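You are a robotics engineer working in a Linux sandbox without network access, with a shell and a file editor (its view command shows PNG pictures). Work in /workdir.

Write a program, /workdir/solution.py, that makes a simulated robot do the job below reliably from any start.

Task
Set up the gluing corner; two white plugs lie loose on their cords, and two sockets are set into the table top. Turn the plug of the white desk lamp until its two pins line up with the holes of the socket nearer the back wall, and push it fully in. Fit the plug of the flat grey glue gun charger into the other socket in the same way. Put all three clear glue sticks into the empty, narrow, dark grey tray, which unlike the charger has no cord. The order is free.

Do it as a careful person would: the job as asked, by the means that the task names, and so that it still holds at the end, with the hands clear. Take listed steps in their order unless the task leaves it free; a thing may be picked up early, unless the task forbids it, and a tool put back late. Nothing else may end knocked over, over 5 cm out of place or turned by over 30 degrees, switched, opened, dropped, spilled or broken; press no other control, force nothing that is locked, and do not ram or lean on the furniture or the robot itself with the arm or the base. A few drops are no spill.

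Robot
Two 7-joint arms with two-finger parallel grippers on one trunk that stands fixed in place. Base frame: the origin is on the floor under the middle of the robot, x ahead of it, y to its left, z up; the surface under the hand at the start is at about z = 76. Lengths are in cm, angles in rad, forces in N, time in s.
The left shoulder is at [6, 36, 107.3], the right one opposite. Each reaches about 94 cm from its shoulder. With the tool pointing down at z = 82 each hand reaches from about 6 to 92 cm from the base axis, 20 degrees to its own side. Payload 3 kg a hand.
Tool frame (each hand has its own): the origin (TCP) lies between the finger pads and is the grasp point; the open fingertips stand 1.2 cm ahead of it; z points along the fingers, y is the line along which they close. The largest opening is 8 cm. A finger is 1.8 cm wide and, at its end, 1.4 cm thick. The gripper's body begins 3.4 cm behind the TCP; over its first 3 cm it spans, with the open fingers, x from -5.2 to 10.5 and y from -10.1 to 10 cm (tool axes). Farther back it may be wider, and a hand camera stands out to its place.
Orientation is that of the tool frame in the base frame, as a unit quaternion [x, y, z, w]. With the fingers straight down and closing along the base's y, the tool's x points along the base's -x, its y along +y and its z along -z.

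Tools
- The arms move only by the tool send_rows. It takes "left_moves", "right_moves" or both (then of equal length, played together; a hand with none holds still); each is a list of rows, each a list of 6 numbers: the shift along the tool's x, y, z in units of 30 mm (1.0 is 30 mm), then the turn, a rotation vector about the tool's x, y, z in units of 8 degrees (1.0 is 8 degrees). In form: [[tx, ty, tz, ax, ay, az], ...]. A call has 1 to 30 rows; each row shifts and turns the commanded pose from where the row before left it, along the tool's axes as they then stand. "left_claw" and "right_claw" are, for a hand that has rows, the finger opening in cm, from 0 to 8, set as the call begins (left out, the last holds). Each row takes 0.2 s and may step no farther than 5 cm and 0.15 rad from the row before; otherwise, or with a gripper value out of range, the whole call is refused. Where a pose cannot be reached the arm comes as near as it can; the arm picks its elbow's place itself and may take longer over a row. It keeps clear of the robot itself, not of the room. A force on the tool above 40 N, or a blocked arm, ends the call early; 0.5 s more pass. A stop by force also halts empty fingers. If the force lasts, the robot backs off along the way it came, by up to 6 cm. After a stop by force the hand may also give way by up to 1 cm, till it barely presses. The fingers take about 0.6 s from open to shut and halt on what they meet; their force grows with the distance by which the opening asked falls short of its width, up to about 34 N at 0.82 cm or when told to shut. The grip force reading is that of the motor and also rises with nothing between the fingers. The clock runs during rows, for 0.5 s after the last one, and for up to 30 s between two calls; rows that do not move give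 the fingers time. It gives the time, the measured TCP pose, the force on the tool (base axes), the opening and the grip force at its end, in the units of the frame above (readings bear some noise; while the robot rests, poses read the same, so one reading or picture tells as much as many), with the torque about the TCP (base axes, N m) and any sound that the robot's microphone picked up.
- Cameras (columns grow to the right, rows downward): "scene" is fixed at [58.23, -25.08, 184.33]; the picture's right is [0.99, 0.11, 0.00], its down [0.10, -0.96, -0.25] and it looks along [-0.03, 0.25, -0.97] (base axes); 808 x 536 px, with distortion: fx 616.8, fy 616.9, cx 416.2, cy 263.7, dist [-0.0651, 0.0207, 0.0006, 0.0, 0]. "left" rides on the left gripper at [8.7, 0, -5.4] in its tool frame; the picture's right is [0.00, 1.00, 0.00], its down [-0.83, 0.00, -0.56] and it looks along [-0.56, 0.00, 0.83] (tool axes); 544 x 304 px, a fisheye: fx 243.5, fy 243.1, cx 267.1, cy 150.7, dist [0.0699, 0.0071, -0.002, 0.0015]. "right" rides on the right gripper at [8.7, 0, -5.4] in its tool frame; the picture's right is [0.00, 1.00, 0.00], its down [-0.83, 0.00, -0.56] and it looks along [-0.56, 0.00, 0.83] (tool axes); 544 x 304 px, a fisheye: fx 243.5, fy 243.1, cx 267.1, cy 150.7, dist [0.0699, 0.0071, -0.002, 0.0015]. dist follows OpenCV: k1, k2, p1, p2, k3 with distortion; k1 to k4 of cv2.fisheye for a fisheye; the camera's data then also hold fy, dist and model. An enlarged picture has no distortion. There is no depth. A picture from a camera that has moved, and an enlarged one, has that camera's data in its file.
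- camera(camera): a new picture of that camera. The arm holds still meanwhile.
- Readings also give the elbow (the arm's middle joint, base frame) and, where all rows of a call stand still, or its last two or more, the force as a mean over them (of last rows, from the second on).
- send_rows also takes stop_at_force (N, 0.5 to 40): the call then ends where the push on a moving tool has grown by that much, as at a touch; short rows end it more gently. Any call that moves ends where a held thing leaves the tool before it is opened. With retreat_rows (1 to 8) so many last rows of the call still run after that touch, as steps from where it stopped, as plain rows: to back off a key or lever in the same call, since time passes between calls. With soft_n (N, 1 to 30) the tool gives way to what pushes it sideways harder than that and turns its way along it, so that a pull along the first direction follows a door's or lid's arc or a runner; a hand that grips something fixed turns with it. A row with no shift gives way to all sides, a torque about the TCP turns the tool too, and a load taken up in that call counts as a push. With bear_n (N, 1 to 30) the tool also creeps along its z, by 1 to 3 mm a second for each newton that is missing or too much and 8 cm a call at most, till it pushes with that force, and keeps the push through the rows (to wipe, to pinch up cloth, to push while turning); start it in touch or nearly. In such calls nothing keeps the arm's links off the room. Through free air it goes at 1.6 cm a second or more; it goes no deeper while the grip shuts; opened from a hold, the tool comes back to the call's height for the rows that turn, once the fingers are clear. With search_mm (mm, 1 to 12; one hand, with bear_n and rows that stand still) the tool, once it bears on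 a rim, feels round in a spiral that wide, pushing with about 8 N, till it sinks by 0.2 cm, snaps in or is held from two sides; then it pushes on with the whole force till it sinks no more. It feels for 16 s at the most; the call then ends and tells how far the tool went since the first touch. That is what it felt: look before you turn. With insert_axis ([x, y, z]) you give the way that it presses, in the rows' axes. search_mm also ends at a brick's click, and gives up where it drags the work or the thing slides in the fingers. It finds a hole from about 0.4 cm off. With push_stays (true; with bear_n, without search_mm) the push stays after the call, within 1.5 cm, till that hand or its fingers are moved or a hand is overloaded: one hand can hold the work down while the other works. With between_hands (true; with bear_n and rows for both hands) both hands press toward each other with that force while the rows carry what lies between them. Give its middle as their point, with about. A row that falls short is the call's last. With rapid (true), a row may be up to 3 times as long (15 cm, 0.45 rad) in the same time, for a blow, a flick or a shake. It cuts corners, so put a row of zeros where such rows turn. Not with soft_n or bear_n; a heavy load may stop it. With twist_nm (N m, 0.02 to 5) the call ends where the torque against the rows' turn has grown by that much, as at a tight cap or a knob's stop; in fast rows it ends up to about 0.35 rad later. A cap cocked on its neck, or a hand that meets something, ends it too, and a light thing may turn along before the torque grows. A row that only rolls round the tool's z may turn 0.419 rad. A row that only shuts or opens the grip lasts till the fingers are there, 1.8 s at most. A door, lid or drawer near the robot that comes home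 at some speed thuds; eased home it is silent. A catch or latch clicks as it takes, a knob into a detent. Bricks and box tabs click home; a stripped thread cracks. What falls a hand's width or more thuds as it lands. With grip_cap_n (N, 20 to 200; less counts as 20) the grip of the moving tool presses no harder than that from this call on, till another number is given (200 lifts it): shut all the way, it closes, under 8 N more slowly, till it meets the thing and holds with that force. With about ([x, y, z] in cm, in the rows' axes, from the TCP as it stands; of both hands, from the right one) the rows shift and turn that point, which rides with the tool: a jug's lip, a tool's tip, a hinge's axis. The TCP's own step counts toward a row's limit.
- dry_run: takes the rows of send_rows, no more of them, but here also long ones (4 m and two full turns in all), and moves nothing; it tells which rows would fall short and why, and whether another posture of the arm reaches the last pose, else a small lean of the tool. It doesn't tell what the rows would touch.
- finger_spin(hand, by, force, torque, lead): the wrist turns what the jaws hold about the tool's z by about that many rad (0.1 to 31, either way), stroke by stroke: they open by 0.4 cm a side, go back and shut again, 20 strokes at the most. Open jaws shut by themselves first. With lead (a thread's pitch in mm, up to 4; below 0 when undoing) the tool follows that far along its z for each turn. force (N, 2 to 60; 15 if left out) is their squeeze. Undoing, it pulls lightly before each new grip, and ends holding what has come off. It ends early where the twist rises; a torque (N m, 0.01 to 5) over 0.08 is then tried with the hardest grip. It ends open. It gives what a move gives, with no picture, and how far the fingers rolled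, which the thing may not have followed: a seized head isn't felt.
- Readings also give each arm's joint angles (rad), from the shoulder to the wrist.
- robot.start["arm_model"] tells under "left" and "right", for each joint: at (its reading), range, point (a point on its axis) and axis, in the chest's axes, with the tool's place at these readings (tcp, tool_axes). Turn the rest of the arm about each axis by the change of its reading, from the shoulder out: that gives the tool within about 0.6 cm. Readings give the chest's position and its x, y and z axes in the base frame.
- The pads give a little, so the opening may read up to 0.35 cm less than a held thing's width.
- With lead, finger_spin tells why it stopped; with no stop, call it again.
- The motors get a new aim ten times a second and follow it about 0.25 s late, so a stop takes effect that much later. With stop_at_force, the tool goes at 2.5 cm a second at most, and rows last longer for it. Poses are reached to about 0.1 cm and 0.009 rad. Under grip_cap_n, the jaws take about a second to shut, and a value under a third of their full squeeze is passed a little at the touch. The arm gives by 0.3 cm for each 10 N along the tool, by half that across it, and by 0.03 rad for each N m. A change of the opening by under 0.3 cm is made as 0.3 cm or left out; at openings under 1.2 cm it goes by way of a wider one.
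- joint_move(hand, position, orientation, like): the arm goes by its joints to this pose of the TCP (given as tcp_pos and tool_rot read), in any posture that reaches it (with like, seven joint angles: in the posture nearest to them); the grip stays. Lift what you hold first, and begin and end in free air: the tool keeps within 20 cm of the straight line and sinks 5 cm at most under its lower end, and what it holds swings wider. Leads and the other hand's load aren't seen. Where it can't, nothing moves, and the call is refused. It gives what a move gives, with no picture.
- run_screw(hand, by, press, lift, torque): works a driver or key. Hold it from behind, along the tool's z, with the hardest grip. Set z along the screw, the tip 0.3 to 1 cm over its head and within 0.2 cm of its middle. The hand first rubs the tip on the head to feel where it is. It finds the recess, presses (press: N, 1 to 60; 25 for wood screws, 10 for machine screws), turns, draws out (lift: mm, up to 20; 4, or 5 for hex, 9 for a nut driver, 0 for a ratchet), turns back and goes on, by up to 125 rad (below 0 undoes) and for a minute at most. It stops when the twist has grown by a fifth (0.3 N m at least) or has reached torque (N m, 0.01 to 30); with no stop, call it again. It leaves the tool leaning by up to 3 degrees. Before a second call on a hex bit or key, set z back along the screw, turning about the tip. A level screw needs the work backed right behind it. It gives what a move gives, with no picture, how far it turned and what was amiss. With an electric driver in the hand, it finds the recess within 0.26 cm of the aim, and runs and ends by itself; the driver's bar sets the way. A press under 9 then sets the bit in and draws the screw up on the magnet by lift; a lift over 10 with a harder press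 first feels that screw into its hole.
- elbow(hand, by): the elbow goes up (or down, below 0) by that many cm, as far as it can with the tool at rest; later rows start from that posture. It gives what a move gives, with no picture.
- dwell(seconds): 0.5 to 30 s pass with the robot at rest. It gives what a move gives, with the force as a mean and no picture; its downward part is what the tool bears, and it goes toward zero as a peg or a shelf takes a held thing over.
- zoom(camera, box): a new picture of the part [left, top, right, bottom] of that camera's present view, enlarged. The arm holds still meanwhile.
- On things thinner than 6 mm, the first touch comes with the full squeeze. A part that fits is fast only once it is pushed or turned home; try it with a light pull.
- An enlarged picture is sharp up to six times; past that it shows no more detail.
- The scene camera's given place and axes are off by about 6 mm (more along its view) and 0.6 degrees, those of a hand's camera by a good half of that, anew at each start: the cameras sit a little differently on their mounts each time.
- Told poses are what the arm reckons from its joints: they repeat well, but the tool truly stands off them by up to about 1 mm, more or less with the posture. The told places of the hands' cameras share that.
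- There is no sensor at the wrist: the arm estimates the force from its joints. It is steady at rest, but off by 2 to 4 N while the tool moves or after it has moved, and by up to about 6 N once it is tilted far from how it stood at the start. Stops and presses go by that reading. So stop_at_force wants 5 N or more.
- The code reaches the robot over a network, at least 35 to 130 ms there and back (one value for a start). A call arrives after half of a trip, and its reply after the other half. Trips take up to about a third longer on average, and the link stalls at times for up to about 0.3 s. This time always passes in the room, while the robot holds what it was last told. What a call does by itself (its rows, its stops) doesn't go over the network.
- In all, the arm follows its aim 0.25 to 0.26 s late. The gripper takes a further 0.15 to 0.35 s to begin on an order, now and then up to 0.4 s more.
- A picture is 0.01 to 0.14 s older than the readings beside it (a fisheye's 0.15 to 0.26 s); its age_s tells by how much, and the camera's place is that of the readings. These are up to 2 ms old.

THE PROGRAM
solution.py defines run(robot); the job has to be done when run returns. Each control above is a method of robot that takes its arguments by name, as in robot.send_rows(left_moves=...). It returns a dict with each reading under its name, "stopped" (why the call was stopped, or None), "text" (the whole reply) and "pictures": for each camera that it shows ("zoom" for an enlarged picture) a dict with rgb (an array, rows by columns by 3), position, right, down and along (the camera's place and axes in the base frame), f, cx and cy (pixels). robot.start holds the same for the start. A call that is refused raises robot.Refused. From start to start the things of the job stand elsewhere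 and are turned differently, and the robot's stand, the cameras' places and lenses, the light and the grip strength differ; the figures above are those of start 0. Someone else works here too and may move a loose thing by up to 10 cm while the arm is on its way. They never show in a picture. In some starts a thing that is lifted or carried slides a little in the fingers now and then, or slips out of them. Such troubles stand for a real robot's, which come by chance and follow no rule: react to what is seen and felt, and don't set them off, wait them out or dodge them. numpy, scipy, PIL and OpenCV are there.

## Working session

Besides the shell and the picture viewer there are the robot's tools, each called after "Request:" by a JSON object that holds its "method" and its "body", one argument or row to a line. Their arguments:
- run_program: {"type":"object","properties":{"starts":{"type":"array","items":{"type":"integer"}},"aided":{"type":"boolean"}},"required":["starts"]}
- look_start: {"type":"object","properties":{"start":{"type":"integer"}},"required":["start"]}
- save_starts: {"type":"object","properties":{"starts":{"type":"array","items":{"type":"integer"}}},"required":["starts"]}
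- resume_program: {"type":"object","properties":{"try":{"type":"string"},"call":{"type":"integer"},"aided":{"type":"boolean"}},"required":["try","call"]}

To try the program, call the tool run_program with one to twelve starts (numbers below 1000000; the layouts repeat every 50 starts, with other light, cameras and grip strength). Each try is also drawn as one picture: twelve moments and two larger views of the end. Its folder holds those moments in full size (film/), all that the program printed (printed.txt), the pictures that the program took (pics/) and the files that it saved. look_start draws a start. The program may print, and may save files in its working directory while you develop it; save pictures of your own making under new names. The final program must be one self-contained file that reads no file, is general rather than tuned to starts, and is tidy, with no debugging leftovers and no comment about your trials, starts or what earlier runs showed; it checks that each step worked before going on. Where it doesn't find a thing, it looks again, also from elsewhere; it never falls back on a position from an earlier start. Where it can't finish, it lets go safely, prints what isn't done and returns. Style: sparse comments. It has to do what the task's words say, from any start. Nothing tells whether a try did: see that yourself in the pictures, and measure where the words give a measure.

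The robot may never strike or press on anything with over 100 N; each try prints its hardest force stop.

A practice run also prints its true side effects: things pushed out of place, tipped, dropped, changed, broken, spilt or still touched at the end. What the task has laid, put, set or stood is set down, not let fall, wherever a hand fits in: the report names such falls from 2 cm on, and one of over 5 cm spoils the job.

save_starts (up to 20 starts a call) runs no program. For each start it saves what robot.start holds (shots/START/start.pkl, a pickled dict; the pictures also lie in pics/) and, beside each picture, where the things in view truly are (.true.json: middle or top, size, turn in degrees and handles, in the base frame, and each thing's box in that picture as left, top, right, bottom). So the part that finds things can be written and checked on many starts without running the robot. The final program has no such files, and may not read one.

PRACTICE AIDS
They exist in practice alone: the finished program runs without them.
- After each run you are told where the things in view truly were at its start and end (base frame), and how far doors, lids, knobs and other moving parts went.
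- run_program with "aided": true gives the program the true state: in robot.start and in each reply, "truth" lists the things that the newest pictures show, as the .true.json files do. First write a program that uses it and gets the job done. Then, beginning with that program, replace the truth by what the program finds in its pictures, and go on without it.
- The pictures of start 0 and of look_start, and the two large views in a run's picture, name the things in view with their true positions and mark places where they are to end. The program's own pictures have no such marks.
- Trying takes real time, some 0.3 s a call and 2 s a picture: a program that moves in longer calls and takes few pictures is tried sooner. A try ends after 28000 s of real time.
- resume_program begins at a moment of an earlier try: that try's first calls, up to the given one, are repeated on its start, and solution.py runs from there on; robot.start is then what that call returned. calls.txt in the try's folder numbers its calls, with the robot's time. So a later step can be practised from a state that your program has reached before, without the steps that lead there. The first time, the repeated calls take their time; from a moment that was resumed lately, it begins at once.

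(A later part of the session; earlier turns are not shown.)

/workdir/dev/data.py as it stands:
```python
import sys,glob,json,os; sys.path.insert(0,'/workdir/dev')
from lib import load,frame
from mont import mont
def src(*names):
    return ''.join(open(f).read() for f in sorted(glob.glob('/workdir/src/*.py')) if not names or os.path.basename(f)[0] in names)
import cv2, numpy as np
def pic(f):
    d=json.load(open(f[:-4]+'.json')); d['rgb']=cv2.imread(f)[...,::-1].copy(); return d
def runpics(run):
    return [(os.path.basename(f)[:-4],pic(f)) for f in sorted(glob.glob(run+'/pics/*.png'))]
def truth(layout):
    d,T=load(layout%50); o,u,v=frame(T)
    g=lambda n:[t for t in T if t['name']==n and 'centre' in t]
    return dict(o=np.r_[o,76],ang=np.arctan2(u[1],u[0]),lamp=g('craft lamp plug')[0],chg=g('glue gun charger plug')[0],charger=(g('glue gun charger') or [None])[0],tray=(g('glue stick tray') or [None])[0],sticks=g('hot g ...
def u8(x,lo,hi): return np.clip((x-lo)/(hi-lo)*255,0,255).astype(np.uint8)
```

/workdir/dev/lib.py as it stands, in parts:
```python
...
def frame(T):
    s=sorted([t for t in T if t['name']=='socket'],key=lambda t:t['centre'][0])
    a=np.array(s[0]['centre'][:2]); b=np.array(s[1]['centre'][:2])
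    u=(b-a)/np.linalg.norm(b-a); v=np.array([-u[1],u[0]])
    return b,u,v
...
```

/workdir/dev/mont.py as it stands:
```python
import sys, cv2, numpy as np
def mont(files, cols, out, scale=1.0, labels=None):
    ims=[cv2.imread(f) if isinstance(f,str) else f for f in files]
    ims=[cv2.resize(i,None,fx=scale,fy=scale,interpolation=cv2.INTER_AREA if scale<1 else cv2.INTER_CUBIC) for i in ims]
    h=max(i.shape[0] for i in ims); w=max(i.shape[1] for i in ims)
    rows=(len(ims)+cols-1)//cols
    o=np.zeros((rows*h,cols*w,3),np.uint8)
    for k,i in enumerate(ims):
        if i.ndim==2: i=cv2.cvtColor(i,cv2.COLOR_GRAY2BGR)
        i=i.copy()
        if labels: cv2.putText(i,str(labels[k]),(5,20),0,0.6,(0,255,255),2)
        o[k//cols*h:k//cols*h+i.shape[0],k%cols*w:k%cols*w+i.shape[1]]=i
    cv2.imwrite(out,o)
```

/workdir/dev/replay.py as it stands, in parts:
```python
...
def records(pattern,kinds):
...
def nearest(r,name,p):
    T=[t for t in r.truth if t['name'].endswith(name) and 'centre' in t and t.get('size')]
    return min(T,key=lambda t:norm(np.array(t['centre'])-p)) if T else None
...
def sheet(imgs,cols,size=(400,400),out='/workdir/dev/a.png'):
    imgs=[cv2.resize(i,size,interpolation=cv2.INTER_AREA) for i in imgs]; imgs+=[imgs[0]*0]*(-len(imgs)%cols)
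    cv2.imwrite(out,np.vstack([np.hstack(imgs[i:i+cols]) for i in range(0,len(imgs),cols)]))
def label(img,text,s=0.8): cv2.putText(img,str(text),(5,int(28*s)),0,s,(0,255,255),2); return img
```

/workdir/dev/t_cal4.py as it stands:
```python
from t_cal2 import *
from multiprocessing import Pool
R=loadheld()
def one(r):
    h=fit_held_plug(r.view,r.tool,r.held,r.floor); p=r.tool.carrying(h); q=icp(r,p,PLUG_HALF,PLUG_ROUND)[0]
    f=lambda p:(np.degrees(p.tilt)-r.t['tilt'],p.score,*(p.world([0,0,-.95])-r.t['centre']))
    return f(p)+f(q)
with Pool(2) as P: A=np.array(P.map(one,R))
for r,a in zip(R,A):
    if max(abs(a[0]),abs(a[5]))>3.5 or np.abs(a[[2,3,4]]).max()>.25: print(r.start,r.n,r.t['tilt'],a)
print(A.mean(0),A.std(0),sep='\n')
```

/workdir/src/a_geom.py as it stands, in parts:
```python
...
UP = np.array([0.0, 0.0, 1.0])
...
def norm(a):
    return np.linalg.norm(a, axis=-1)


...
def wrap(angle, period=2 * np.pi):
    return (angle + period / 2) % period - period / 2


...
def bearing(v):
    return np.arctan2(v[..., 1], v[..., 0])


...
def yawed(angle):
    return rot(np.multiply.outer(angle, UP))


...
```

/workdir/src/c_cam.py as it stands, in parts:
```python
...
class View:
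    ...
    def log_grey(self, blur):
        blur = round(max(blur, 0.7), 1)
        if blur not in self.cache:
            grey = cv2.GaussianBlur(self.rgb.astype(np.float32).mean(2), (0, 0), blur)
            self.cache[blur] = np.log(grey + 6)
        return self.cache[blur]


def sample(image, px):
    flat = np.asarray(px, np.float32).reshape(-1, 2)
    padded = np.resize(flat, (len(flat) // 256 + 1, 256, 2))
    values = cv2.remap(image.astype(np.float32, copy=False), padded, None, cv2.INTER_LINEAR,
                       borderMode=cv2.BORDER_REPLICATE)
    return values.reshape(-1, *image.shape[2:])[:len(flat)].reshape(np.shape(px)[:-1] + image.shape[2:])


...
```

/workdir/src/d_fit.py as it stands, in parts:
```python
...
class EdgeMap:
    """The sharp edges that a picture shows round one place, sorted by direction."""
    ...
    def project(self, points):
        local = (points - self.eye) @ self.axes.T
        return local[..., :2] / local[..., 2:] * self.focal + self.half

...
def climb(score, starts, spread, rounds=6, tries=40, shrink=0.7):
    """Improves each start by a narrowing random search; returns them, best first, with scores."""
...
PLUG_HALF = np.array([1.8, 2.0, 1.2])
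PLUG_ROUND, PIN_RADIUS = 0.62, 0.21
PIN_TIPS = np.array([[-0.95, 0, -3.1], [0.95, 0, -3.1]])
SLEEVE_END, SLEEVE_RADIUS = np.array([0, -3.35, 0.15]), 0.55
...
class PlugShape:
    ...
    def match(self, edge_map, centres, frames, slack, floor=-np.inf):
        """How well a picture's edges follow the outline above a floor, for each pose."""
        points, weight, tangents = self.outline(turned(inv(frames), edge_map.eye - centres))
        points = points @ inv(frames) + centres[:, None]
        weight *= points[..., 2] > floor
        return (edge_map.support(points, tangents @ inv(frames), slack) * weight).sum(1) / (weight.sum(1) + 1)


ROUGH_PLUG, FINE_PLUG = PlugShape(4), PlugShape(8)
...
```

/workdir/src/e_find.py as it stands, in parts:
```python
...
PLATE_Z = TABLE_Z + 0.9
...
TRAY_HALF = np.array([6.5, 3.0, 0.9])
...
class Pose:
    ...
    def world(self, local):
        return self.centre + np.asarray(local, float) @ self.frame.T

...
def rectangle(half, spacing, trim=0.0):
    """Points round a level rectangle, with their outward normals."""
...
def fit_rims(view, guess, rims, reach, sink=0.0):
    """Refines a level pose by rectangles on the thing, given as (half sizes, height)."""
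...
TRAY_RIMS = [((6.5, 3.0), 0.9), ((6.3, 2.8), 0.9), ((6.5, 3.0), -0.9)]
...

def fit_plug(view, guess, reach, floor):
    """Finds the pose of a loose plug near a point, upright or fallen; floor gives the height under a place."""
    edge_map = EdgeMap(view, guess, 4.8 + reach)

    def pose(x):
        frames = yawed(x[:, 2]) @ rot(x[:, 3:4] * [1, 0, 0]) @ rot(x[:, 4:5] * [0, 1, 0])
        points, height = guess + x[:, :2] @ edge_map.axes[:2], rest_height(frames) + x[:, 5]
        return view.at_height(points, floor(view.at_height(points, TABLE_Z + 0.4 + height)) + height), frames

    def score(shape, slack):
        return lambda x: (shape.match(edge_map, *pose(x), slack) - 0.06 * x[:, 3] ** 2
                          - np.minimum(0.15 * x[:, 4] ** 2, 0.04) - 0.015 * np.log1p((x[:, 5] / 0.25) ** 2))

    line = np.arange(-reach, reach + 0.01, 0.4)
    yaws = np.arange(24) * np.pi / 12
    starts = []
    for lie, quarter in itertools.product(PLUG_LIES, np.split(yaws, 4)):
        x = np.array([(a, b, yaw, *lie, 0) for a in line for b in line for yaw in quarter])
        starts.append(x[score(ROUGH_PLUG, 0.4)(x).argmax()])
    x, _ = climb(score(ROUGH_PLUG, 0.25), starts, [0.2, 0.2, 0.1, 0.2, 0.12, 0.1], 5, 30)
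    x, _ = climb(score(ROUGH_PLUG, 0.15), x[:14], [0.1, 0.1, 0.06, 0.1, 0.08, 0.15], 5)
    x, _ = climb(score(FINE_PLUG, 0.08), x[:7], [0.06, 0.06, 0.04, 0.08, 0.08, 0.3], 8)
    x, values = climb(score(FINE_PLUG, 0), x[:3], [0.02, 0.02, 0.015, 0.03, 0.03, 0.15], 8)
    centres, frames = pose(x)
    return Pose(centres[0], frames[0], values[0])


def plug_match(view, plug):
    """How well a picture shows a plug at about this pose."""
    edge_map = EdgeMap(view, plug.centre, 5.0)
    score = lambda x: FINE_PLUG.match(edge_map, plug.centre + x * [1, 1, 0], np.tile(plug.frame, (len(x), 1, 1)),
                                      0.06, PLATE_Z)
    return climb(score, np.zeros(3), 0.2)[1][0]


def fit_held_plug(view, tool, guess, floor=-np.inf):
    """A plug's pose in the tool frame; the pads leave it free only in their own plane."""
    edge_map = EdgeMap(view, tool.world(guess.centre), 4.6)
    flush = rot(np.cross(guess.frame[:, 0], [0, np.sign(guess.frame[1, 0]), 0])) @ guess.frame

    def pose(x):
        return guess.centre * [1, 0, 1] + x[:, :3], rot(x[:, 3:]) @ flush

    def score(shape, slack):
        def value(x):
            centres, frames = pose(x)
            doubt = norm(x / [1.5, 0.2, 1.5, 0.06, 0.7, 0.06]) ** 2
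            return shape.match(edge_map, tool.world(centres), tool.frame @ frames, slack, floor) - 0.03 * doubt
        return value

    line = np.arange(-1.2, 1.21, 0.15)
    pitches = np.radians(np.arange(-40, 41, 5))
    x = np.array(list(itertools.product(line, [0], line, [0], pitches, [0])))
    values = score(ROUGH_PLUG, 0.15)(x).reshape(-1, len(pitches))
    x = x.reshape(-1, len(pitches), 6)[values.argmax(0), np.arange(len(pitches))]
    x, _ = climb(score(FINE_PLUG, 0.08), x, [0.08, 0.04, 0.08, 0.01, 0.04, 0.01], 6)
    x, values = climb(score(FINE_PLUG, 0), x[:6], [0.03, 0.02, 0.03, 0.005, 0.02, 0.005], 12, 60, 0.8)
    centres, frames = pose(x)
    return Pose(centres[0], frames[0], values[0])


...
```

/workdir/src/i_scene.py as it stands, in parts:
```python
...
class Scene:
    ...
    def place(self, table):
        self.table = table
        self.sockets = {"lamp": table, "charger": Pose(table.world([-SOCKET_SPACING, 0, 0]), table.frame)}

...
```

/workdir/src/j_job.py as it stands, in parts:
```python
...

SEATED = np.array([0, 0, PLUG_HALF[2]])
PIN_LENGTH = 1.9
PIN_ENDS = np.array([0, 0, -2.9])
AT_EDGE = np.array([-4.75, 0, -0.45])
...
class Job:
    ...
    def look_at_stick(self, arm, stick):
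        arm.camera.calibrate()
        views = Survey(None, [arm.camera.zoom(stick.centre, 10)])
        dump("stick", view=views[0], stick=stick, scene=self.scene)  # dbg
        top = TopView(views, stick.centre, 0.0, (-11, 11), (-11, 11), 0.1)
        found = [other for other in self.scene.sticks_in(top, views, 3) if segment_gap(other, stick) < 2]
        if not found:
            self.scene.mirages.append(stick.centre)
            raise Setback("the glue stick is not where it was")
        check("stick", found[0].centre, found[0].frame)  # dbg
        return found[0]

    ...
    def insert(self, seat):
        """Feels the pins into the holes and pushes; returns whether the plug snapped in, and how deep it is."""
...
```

```bash
cd /workdir && grep -v "TRUTH" runs/015_start8/log.txt | sed -n 1,40p | cut -c1-200 | tail -24; python3 - <<'E'
import sys; sys.path.insert(0,'dev')
from data import *
d=truth(8)['start']
for k in ('left','right'): print(d[k+'_joint angles'],d[k+'_tool_rot'])
E
```

```text
[29 42s] plan left 1.28 grasp [0.00 0.00 1.17] -15.00 skew 0.00 goal [-53.68 21.89 0.55] turn -1.93
[29 42s] travel left [66.26 -5.59 84.52] 0.19
[31 46s] sticks (((-42.40 15.10) 1.00) ((-45.10 23.50) 0.06) ((-39.30 13.70) -0.07))
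[31 46s] plan left 1.10 grasp [0.00 0.00 1.17] -15.00 skew 0.00 goal [-53.68 21.89 0.55] turn -1.15
[34 51s] carry cost 0.00 0.15 turn -1.15
[36 53s] tray [0.41 0.23 0.00] 0.30 0.57
[41 58s] plan left 1.53 grasp [0.00 0.00 1.27] 30.00 skew 0.00 goal [-53.35 23.01 0.55] turn 77.40
[41 58s] travel left [48.19 19.06 84.62] 0.26
[43 64s] sticks (((-71.60 22.60) 0.95) ((-60.70 25.10) -0.02) ((-62.40 24.10) 0.23))
[43 64s] plan left 1.28 grasp [0.00 0.00 1.27] 30.00 skew 0.00 goal [-53.35 23.01 0.55] turn 76.25
[46 70s] carry cost 0.18 0.26 turn 76.25
[48 75s] tray [-0.56 0.03 0.00] 0.28 0.57
[53 80s] park left 4 [91.91 73.92 73.78 74.15 72.60 88.54] [0.00 0.00 0.00 0.00 0.00 0.00]
[54 83s]    text: left hand out of reach, approached as far as the arm can: row 8 (row 8: joint 7 at its end (1 is at the shoulder); short by 0.6 cm and 0.087 rad)
[55 85s]    text: left hand out of reach, approached as far as the arm can: row 1 (row 1: joint 7 at its end (1 is at the shoulder); short by 0.6 cm and 0.105 rad)
[56 86s]    text: left hand out of reach, approached as far as the arm can: row 1 (row 1: joint 7 at its end (1 is at the shoulder); short by 0.6 cm and 0.105 rad)
[57 86s]    text: left hand out of reach, approached as far as the arm can: row 1 (row 1: joint 7 at its end (1 is at the shoulder); short by 0.7 cm and 0.105 rad)
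[58 87s]    text: left hand out of reach, approached as far as the arm can: row 1 (row 1: joint 7 at its end (1 is at the shoulder); short by 0.7 cm and 0.105 rad)
[59 88s]    text: left hand out of reach, approached as far as the arm can: row 1 (row 1: joint 7 at its end (1 is at the shoulder); short by 0.7 cm and 0.105 rad)
[60 88s]    text: left hand out of reach, approached as far as the arm can: row 1 (row 1: joint 7 at its end (1 is at the shoulder); short by 0.7 cm and 0.105 rad)
[61 89s]    text: left hand out of reach, approached as far as the arm can: row 1 (row 1: joint 7 at its end (1 is at the shoulder); short by 0.7 cm and 0.105 rad)
[62 90s]    text: left hand out of reach, approached as far as the arm can: row 1 (row 1: joint 7 at its end (1 is at the shoulder); short by 0.7 cm and 0.105 rad)
[63 91s]    text: left hand out of reach, approached as far as the arm can: row 1 (row 1: joint 7 at its end (1 is at the shoulder); short by 0.7 cm and 0.105 rad)
[64 91s]    text: left hand out of reach, approached as far as the arm can: row 1 (row 1: joint 7 at its end (1 is at the shoulder); short by 0.7 cm and 0.105 rad)
[0.436, -0.007, 0.159, 2.327, 0.002, 0.822, 0.593] [0.001, 1.0, 0.0, 0.0]
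[-0.003, -0.243, 0.082, 2.538, 0.028, 0.843, 0.058] [-0.001, 1.0, 0.001, 0.001]
```

```bash
cd /workdir && python3 - <<'E'
def sub(p,a,b,n=1):
    s=open(p).read(); assert s.count(a)>=1,(p,a); open(p,'w').write(s.replace(a,b) if n==0 else s.replace(a,b,n))
def between(p,a,b,new):
    s=open(p).read(); i=s.index(a); j=s.index(b,i); open(p,'w').write(s[:i]+new+s[j:])
open('dev/ed.py','w').write('''import os; os.chdir('/workdir')
def sub(p,a,b,n=1):
    s=open(p).read(); assert s.count(a)>=1,(p,a); open(p,'w').write(s.replace(a,b) if n==0 else s.replace(a,b,n))
def between(p,a,b,new):
    s=open(p).read(); i=s.index(a); j=s.index(b,i) if b else len(s); open(p,'w').write(s[:i]+new+s[j:])
A,B,C,D,E,F,G,H,I,J=['src/'+n+'.py' for n in 'a_geom b_kin c_cam d_fit e_find f_cord g_robot h_plan i_scene j_job'.split()]
''')
E_='src/e_find.py'
sub(E_,'def fit_plug(view, guess, reach, floor):\n    """Finds the pose of a loose plug near a point, upright or fallen; floor gives the height under a place."""',
 'def fit_plug(view, guess, reach, floor, known=None):\n    """Finds the pose of a loose plug near a point, upright or fallen.\n\n    floor gives the height under a place; a known turn counts where the picture hides the cord\'s sleeve."""')
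sub(E_,'''                          - np.minimum(0.15 * x[:, 4] ** 2, 0.04) - 0.015 * np.log1p((x[:, 5] / 0.25) ** 2))''',
'''                          - np.minimum(0.15 * x[:, 4] ** 2, 0.04) - 0.015 * np.log1p((x[:, 5] / 0.25) ** 2)
                          - (0 if known is None else 0.12 * (np.cos(x[:, 2] - known) < 0.7)))''')
between(E_,'def plug_match(','def fit_held_plug','''def fit_plugged(view, socket):
    """The pose of a plug whose pins are in a socket's holes, however deep."""
    edge_map = EdgeMap(view, socket.centre + 2 * UP, 5.5)

    def pose(x):
        return socket.world(SEATED + x[:, :3]), socket.frame @ yawed(x[:, 3])

    def score(slack):
        return lambda x: (FINE_PLUG.match(edge_map, *pose(x), slack, PLATE_Z + 0.1) - 0.3 * norm(x[:, :2]) ** 2
                          - np.abs(x[:, 2] - np.clip(x[:, 2], -0.1, PIN_LENGTH)) - np.cos(x[:, 3]) ** 2)

    x = [(0, 0, height, turn) for height in (0, 0.5, 1.0, 1.5) for turn in (np.pi / 2, -np.pi / 2)]
    x, _ = climb(score(0.12), x, [0.12, 0.12, 0.15, 0.02])
    x, values = climb(score(0), x[:4], [0.04, 0.04, 0.08, 0.01], 8)
    centres, frames = pose(x)
    return Pose(centres[0], frames[0], values[0])


''')
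sub(E_,'''    line = np.arange(-1.2, 1.21, 0.15)
    pitches''','''    line = np.arange(-1.5, 1.51, 0.15)
    pitches''')
sub(E_,'''            doubt = norm(x / [1.5, 0.2, 1.5, 0.06, 0.7, 0.06]) ** 2
''','''            doubt = np.log1p((x / [1.5, 0.2, 1.5, 0.06, 0.7, 0.06]) ** 2).sum(1)
''')
sub(E_,"x, _ = climb(score(FINE_PLUG, 0.08), x, [0.08, 0.04, 0.08, 0.01, 0.04, 0.01], 6)","x, _ = climb(score(FINE_PLUG, 0.08), x, [0.08, 0.05, 0.08, 0.03, 0.04, 0.03], 9)")
sub('src/d_fit.py',"PIN_TIPS = np.array([[-0.95, 0, -3.1], [0.95, 0, -3.1]])","PIN_LENGTH, PIN_TIPS = 1.9, np.array([[-0.95, 0, -3.1], [0.95, 0, -3.1]])\nSEATED = np.array([0, 0, PLUG_HALF[2]])")
sub('src/j_job.py',"SEATED = np.array([0, 0, PLUG_HALF[2]])\nPIN_LENGTH = 1.9\n","")
E
cd dev && OMP_NUM_THREADS=1 python3 t_cal4.py; cat > t_look.py <<'E'
from replay import *
from multiprocessing import Pool
R=list(records(sys.argv[1],['plug']))
def one(i):
    r=R[i]; p=fit_plug(r.view,r.plug.centre,1.6,r.scene.floor,bearing(r.plug.frame[:,0]))
    s=min(r.scene.sockets.values(),key=lambda s:norm(s.centre-p.centre)); q=fit_plugged(r.view,s) if norm((s.centre-r.plug.centre)[:2])<3 else None
    t=nearest(r,'plug',p.centre)
    f=lambda p:'s%.2f tilt %.0f/%d yaw %.0f %s'%(p.score,np.degrees(p.tilt),t['tilt'],wrap(np.degrees(bearing(p.frame[:,0]))-t['yaw'],360),p.world([0,0,-.95])-t['centre'])
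    return '%d/%d %s %s'%(r.start,r.n,f(p),'| '+f(q) if q else '')
with Pool(2) as P: print(*P.map(one,range(len(R))),sep='\n')
E
OMP_NUM_THREADS=1 python3 t_look.py '015_*'
```

```text
0 75 37 [-5.31  0.37 -0.08  0.2  -0.39 -3.86  0.7  -0.06  0.15 -0.29]
24 241 2 [16.75  0.44 -0.13  0.11 -0.27 16.05  0.58 -0.09  0.13 -0.23]
24 243 2 [17.79  0.46 -0.18  0.09 -0.31 20.04  0.54 -0.16 -0.02 -0.15]
24 254 10 [-5.95  0.38 -0.09  0.01 -0.14 -2.74  0.62 -0.08 -0.03 -0.  ]
24 261 15 [ 4.06  0.4   0.25 -0.25 -0.26  3.1   0.54  0.26 -0.26 -0.24]
24 263 16 [ 0.25  0.42  0.37 -0.31  0.33 -1.15  0.58  0.34 -0.29  0.28]
24 270 15 [ 4.45  0.39  0.23 -0.2  -0.17  6.73  0.57  0.33 -0.23 -0.04]
24 272 17 [-0.05  0.4   0.43 -0.38  0.43 -3.22  0.56  0.37 -0.33  0.32]
24 281 21 [ -8.15   0.4    0.45  -0.4    0.32 -10.89   0.58   0.34  -0.35   0.18]
[ 0.42  0.47 -0.01 -0.01 -0.01  0.3   0.75 -0.01 -0.01  0.  ]
[3.17 0.06 0.11 0.1  0.11 3.3  0.08 0.1  0.1  0.09]
0/71 s0.52 tilt 35/36 yaw 1 [-0.15  0.1   0.16] 
0/90 s0.53 tilt 1/1 yaw 0 [-0.02  0.07  0.13] 
0/127 s0.51 tilt 34/36 yaw 0 [-0.13  0.14  0.07] 
13/49 s0.57 tilt 2/0 yaw 0 [-0.18  0.03 -0.09] 
13/122 s0.62 tilt 6/6 yaw -0 [-0.06 -0.11  0.08] 
24/63 s0.49 tilt 1/0 yaw 0 [-0.05  0.13  0.12] 
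24/125 s0.60 tilt 1/1 yaw 0 [0.09 0.01 0.14] 
24/162 s0.42 tilt 4/0 yaw 0 [0.08 0.21 0.27] | s0.41 tilt 0/0 yaw 1 [0.07 0.18 0.29]
24/237 s0.42 tilt 175/2 yaw -180 [-0.07  0.07  1.93] | s0.44 tilt 0/2 yaw -0 [-0.1   0.06  0.11]
29/71 s0.50 tilt 4/1 yaw -0 [-0.21 -0.08  0.11] 
29/92 s0.54 tilt 0/0 yaw 0 [0.03 0.   0.22] 
29/150 s0.58 tilt 6/1 yaw -0 [-0.07  0.08  0.1 ] 
29/172 s0.35 tilt 5/2 yaw -1 [0.44 0.18 1.28] | s0.34 tilt 0/2 yaw -1 [-0.05  0.    0.05]
29/209 s0.58 tilt 7/0 yaw -0 [0.04 0.11 0.09] 
5/61 s0.55 tilt 24/25 yaw -0 [-0.2   0.1   0.22] 
5/76 s0.49 tilt 27/28 yaw -0 [-0.21  0.14  0.14] 
5/102 s0.52 tilt 8/9 yaw 0 [-0.03  0.19  0.23] 
5/135 s0.55 tilt 31/33 yaw 0 [-0.18  0.05 -0.09] 
5/150 s0.53 tilt 35/35 yaw 0 [-0.17  0.04  0.07] 
5/152 s0.56 tilt 35/35 yaw -0 [-0.23  0.01  0.1 ] 
5/170 s0.42 tilt 32/36 yaw -4 [ 0.01 -0.15 -0.16] 
5/172 s0.50 tilt 34/36 yaw 0 [-0.14  0.14  0.08] 
5/187 s0.32 tilt 36/38 yaw -0 [ 0.05 -0.38 -0.15] 
```

```bash
cd /workdir && grep -h -A3 "\] tray" runs/015_*/log.txt | grep "\] tray\|TRUTH" | sed 's/      TRUTH//; s/hot glue//; s/glue stick//' | paste - - - | cut -c1-210; cd dev; cat > t_tray.py <<'E'
from replay import *
imgs=[]
for r in records('015_*',['tray','stowed']):
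    if (r.start,r.n) in ((0,0),) or r.start in (5,13): imgs.append(label(r.view.rgb[...,::-1].copy(),'%d/%d %s'%(r.start,r.n,r.kind)))
sheet(imgs[:12],4,(400,400))
E
python3 t_tray.py
```

```text
[27 38s] tray [0.98 -0.21 0.00] 0.28 0.56	[27 38s]   tray err [0.10 -0.16 0.10] z 76.90 yaw err -0.24 tilt 0.00 true 0	[27 38s]   stick err [0.18 0.03 -0.01] z 80.20 yaw err 0.69 tilt 0.07 true 1
[40 59s] tray [0.13 -0.41 0.00] 0.45 0.56	[40 59s]   tray err [0.04 0.03 0.10] z 76.90 yaw err 0.20 tilt 0.00 true 0	[40 59s]   stick err [0.17 0.04 0.01] z 80.90 yaw err -0.45 tilt 0.35 true 1
[52 80s] tray [-0.16 0.69 0.00] 0.38 0.56	[52 80s]   tray err [0.08 -0.19 0.10] z 76.90 yaw err 0.18 tilt 0.00 true 0	[52 80s]   stick err [0.19 0.14 0.00] z 81.00 yaw err 0.30 tilt 0.18 true 0
[25 42s] tray [-0.07 0.08 0.00] 0.29 0.55	[25 42s]   tray err [-0.10 0.15 0.10] z 76.90 yaw err -0.22 tilt 0.00 true 0	[25 42s]   stick err [-0.27 -0.10 -0.01] z 80.20 yaw err 0.69 tilt 0.32 true 2
[168 279s] tray [0.01 -0.20 0.00] 0.33 0.55	[168 279s]   tray err [-0.03 -0.14 0.10] z 76.90 yaw err -0.18 tilt 0.00 true 0	[168 279s]   stick err [-0.16 -0.14 -0.02] z 81.00 yaw err -0.24 tilt 0.25 true 3
[180 297s] tray [-0.12 0.26 0.00] 0.30 0.55	[180 297s]   tray err [-0.15 0.12 0.10] z 76.90 yaw err -0.32 tilt 0.00 true 0	[180 297s]   stick err [-0.04 -0.03 0.01] z 80.90 yaw err 0.77 tilt 0.33 true 3
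[23 42s] tray [-0.05 0.54 0.00] 0.28 0.55	[23 42s]   tray err [-0.46 0.03 0.10] z 76.90 yaw err -0.59 tilt 0.00 true 0	[23 42s]   stick err [0.10 0.19 0.04] z 80.20 yaw err 0.03 tilt 0.20 true 0
[35 59s] tray [0.49 -0.01 0.00] 0.33 0.55	[35 59s]   tray err [0.03 0.02 0.10] z 76.90 yaw err -0.40 tilt 0.00 true 0	[35 59s]   stick err [-0.08 -0.11 0.05] z 80.90 yaw err -0.17 tilt 0.17 true 0
[47 77s] tray [-0.73 0.35 0.00] 0.34 0.55	[47 77s]   tray err [0.00 0.06 0.10] z 76.90 yaw err 1.15 tilt 0.00 true 0	[47 77s]   stick err [0.07 0.10 -0.03] z 81.10 yaw err -0.38 tilt 0.25 true 1
[26 41s] tray [0.22 -0.60 0.00] 0.32 0.56	[26 41s]   tray err [-0.00 -0.53 0.10] z 76.90 yaw err -0.65 tilt 0.00 true 0	[26 41s]   stick err [0.08 0.02 -0.07] z 80.20 yaw err 0.23 tilt 0.46 true 3
[39 62s] tray [0.08 0.60 0.00] 0.37 0.56	[39 62s]   tray err [0.08 0.07 0.10] z 76.90 yaw err -1.09 tilt 0.00 true 0	[39 62s]   stick err [0.14 -0.01 -0.06] z 80.90 yaw err -0.70 tilt 0.12 true 0
[53 87s] tray [-0.24 -0.58 0.00] 0.31 0.56	[53 87s]   tray err [-0.16 -0.01 0.10] z 76.90 yaw err 0.02 tilt 0.00 true 0	[53 87s]   stick err [0.29 -0.06 -0.04] z 81.00 yaw err -0.49 tilt 0.13 true 2
[22 36s] tray [-0.25 0.10 0.00] 0.29 0.57	[22 36s]   tray err [0.05 -0.05 0.10] z 76.90 yaw err -0.17 tilt 0.00 true 0	[22 36s]   stick err [0.07 -0.12 0.12] z 80.10 yaw err -0.15 tilt 0.23 true 0
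[34 56s] tray [0.12 0.05 0.00] 0.29 0.57	[34 56s]   tray err [0.07 -0.00 0.10] z 76.90 yaw err 0.90 tilt 0.00 true 0	[34 56s]   stick err [0.02 -0.09 0.07] z 80.80 yaw err -0.23 tilt 0.57 true 1
[47 74s] tray [-0.21 -0.06 0.00] 0.26 0.57	[47 74s]   tray err [0.06 0.04 0.10] z 76.90 yaw err 0.27 tilt 0.00 true 0	[47 74s]   stick err [0.04 -0.09 0.04] z 81.00 yaw err -0.10 tilt 0.13 true 1
[23 36s] tray [0.02 0.05 0.00] 0.32 0.57	[23 36s]   tray err [0.13 -0.16 0.10] z 76.90 yaw err 0.21 tilt 0.00 true 0	[23 36s]   stick err [0.03 -0.12 0.04] z 80.20 yaw err 0.39 tilt 0.31 true 1
[36 53s] tray [0.41 0.23 0.00] 0.30 0.57	[36 53s]   tray err [0.14 -0.13 0.10] z 76.90 yaw err 0.40 tilt 0.00 true 0	[36 53s]   stick err [-0.02 -0.10 0.06] z 80.90 yaw err 0.08 tilt 0.19 true 1
[48 75s] tray [-0.56 0.03 0.00] 0.28 0.57	[48 75s]   tray err [-0.12 0.10 0.10] z 76.90 yaw err 0.11 tilt 0.00 true 0	[48 75s]   stick err [0.15 -0.22 0.01] z 81.00 yaw err 0.37 tilt 0.32 true 1
```

View /workdir/dev/a.png

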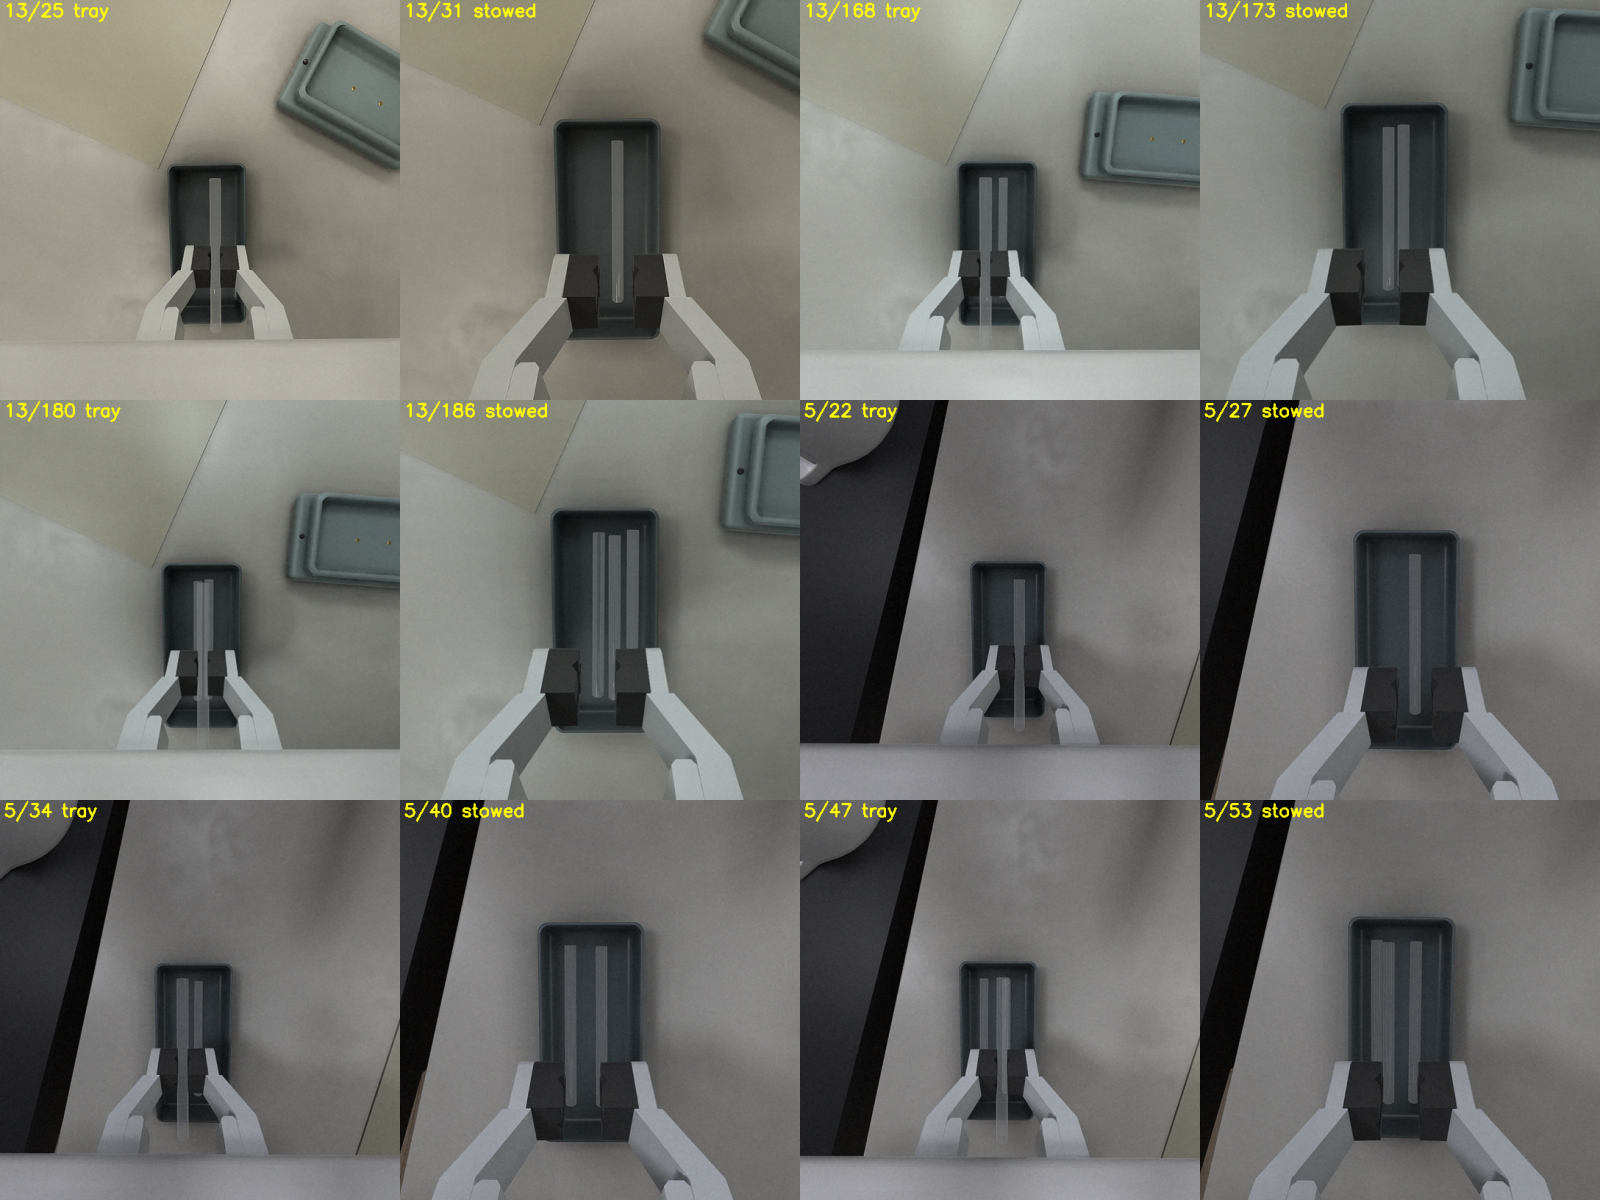

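```bash
cd /workdir/dev && cat > t_tray2.py <<'E'
from replay import *
rng=np.random.default_rng(0)
def framed(view,tray):
    pts,nor=rectangle(TRAY_HALF,0.5,0.6); pts[:,2]=TRAY_HALF[2]
    g=view.log_grey(1)
    step=sample(g,view.project(tray.world(pts+0.9*nor)))-sample(g,view.project(tray.world(pts-0.3*nor)))
    return np.sort([np.percentile(s,70) for s in np.split(step,np.cumsum([(nor@d>.5).sum() for d in ([-1,0,0],[1,0,0],[0,-1,0])]))]), [np.percentile(step[nor@d>.5],70) for d in ([-1,0,0],[1,0,0],[0,-1,0],[0,1,0])]
for r in records('015_*',['tray']):
    t=fit_rims(r.view,r.tray,TRAY_RIMS,1.5); out=[]
    for d in ([3,0],[-3,0],[6,0],[-6,0],[0,3],[0,6],[3,3]):
        g=Pose(t.world([*d,0]),t.frame); f=fit_rims(r.view,g,TRAY_RIMS,1.5); out.append((f.score,framed(r.view,f)[0][1],framed(r.view,f)[0][0]))
    out=np.array(out)
    print(r.start,'%.2f'%t.score,framed(r.view,t)[0],'|',out[:,0].max().round(2),out[:,2])
E
python3 t_tray2.py
```

```text
0 0.28 [0.51 0.91 1.07 1.39] | 0.25 [ 0.15 -0.06  0.01  0.    0.04 -0.23 -0.6 ]
0 0.45 [0.78 0.86 1.07 1.19] | 0.35 [-0.45  0.01  0.03  0.   -0.02 -0.    0.02]
0 0.38 [0.57 0.93 1.03 1.35] | 0.29 [-0.53 -0.02  0.03  0.01 -0.71 -0.32 -0.02]
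13 0.29 [0.63 0.9  1.16 1.22] | 0.25 [ 0.16 -0.62 -0.04 -0.01 -0.64 -0.48 -0.64]
13 0.33 [0.49 0.7  1.21 1.36] | 0.24 [ 0.09 -0.36  0.03  0.02  0.1  -0.02  0.03]
13 0.30 [0.58 0.81 1.05 1.32] | 0.26 [ 0.1  -0.35 -0.17  0.01 -0.71 -0.3  -0.67]
24 0.28 [0.28 0.57 1.13 1.43] | 0.21 [-0.32  0.06  0.03  0.01 -0.76 -0.06 -0.07]
24 0.33 [1.   1.06 1.11 1.22] | 0.27 [-0.4   0.08  0.    0.02  0.31  0.03 -0.01]
24 0.34 [0.97 0.98 0.98 1.  ] | 0.25 [-0.39 -0.03  0.02  0.    0.04 -0.01 -0.01]
29 0.32 [0.31 0.93 1.11 1.31] | 0.25 [-0.32  0.1  -0.05 -0.01  0.02 -0.18  0.02]
29 0.37 [0.14 0.8  1.04 1.07] | 0.28 [-0.27  0.24 -0.38 -0.25 -0.02 -0.01 -0.37]
29 0.31 [0.64 0.96 0.97 1.01] | 0.26 [ 0.13 -0.39  0.   -0.01 -0.97 -0.02 -0.93]
5 0.29 [0.85 0.85 1.05 1.12] | 0.22 [ 0.03 -0.66  0.01  0.03 -0.46 -0.27  0.  ]
5 0.29 [0.7  0.92 0.97 1.11] | 0.21 [ 0.05 -0.62  0.02 -0.03 -0.05 -0.31 -0.02]
5 0.26 [0.65 0.74 0.95 1.05] | 0.2 [ 0.03 -0.52 -0.06  0.1  -0.63 -0.32 -0.  ]
8 0.32 [0.71 1.04 1.05 1.25] | 0.25 [ 0.09 -0.63  0.02 -0.01 -0.7  -0.12 -0.65]
8 0.30 [0.06 0.68 0.85 1.12] | 0.28 [ 0.24 -0.02 -0.04 -0.52  0.01 -0.01  0.01]
8 0.28 [0.65 0.8  1.03 1.1 ] | 0.2 [-0.19 -0.33 -0.   -0.01 -0.88  0.    0.01]
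```

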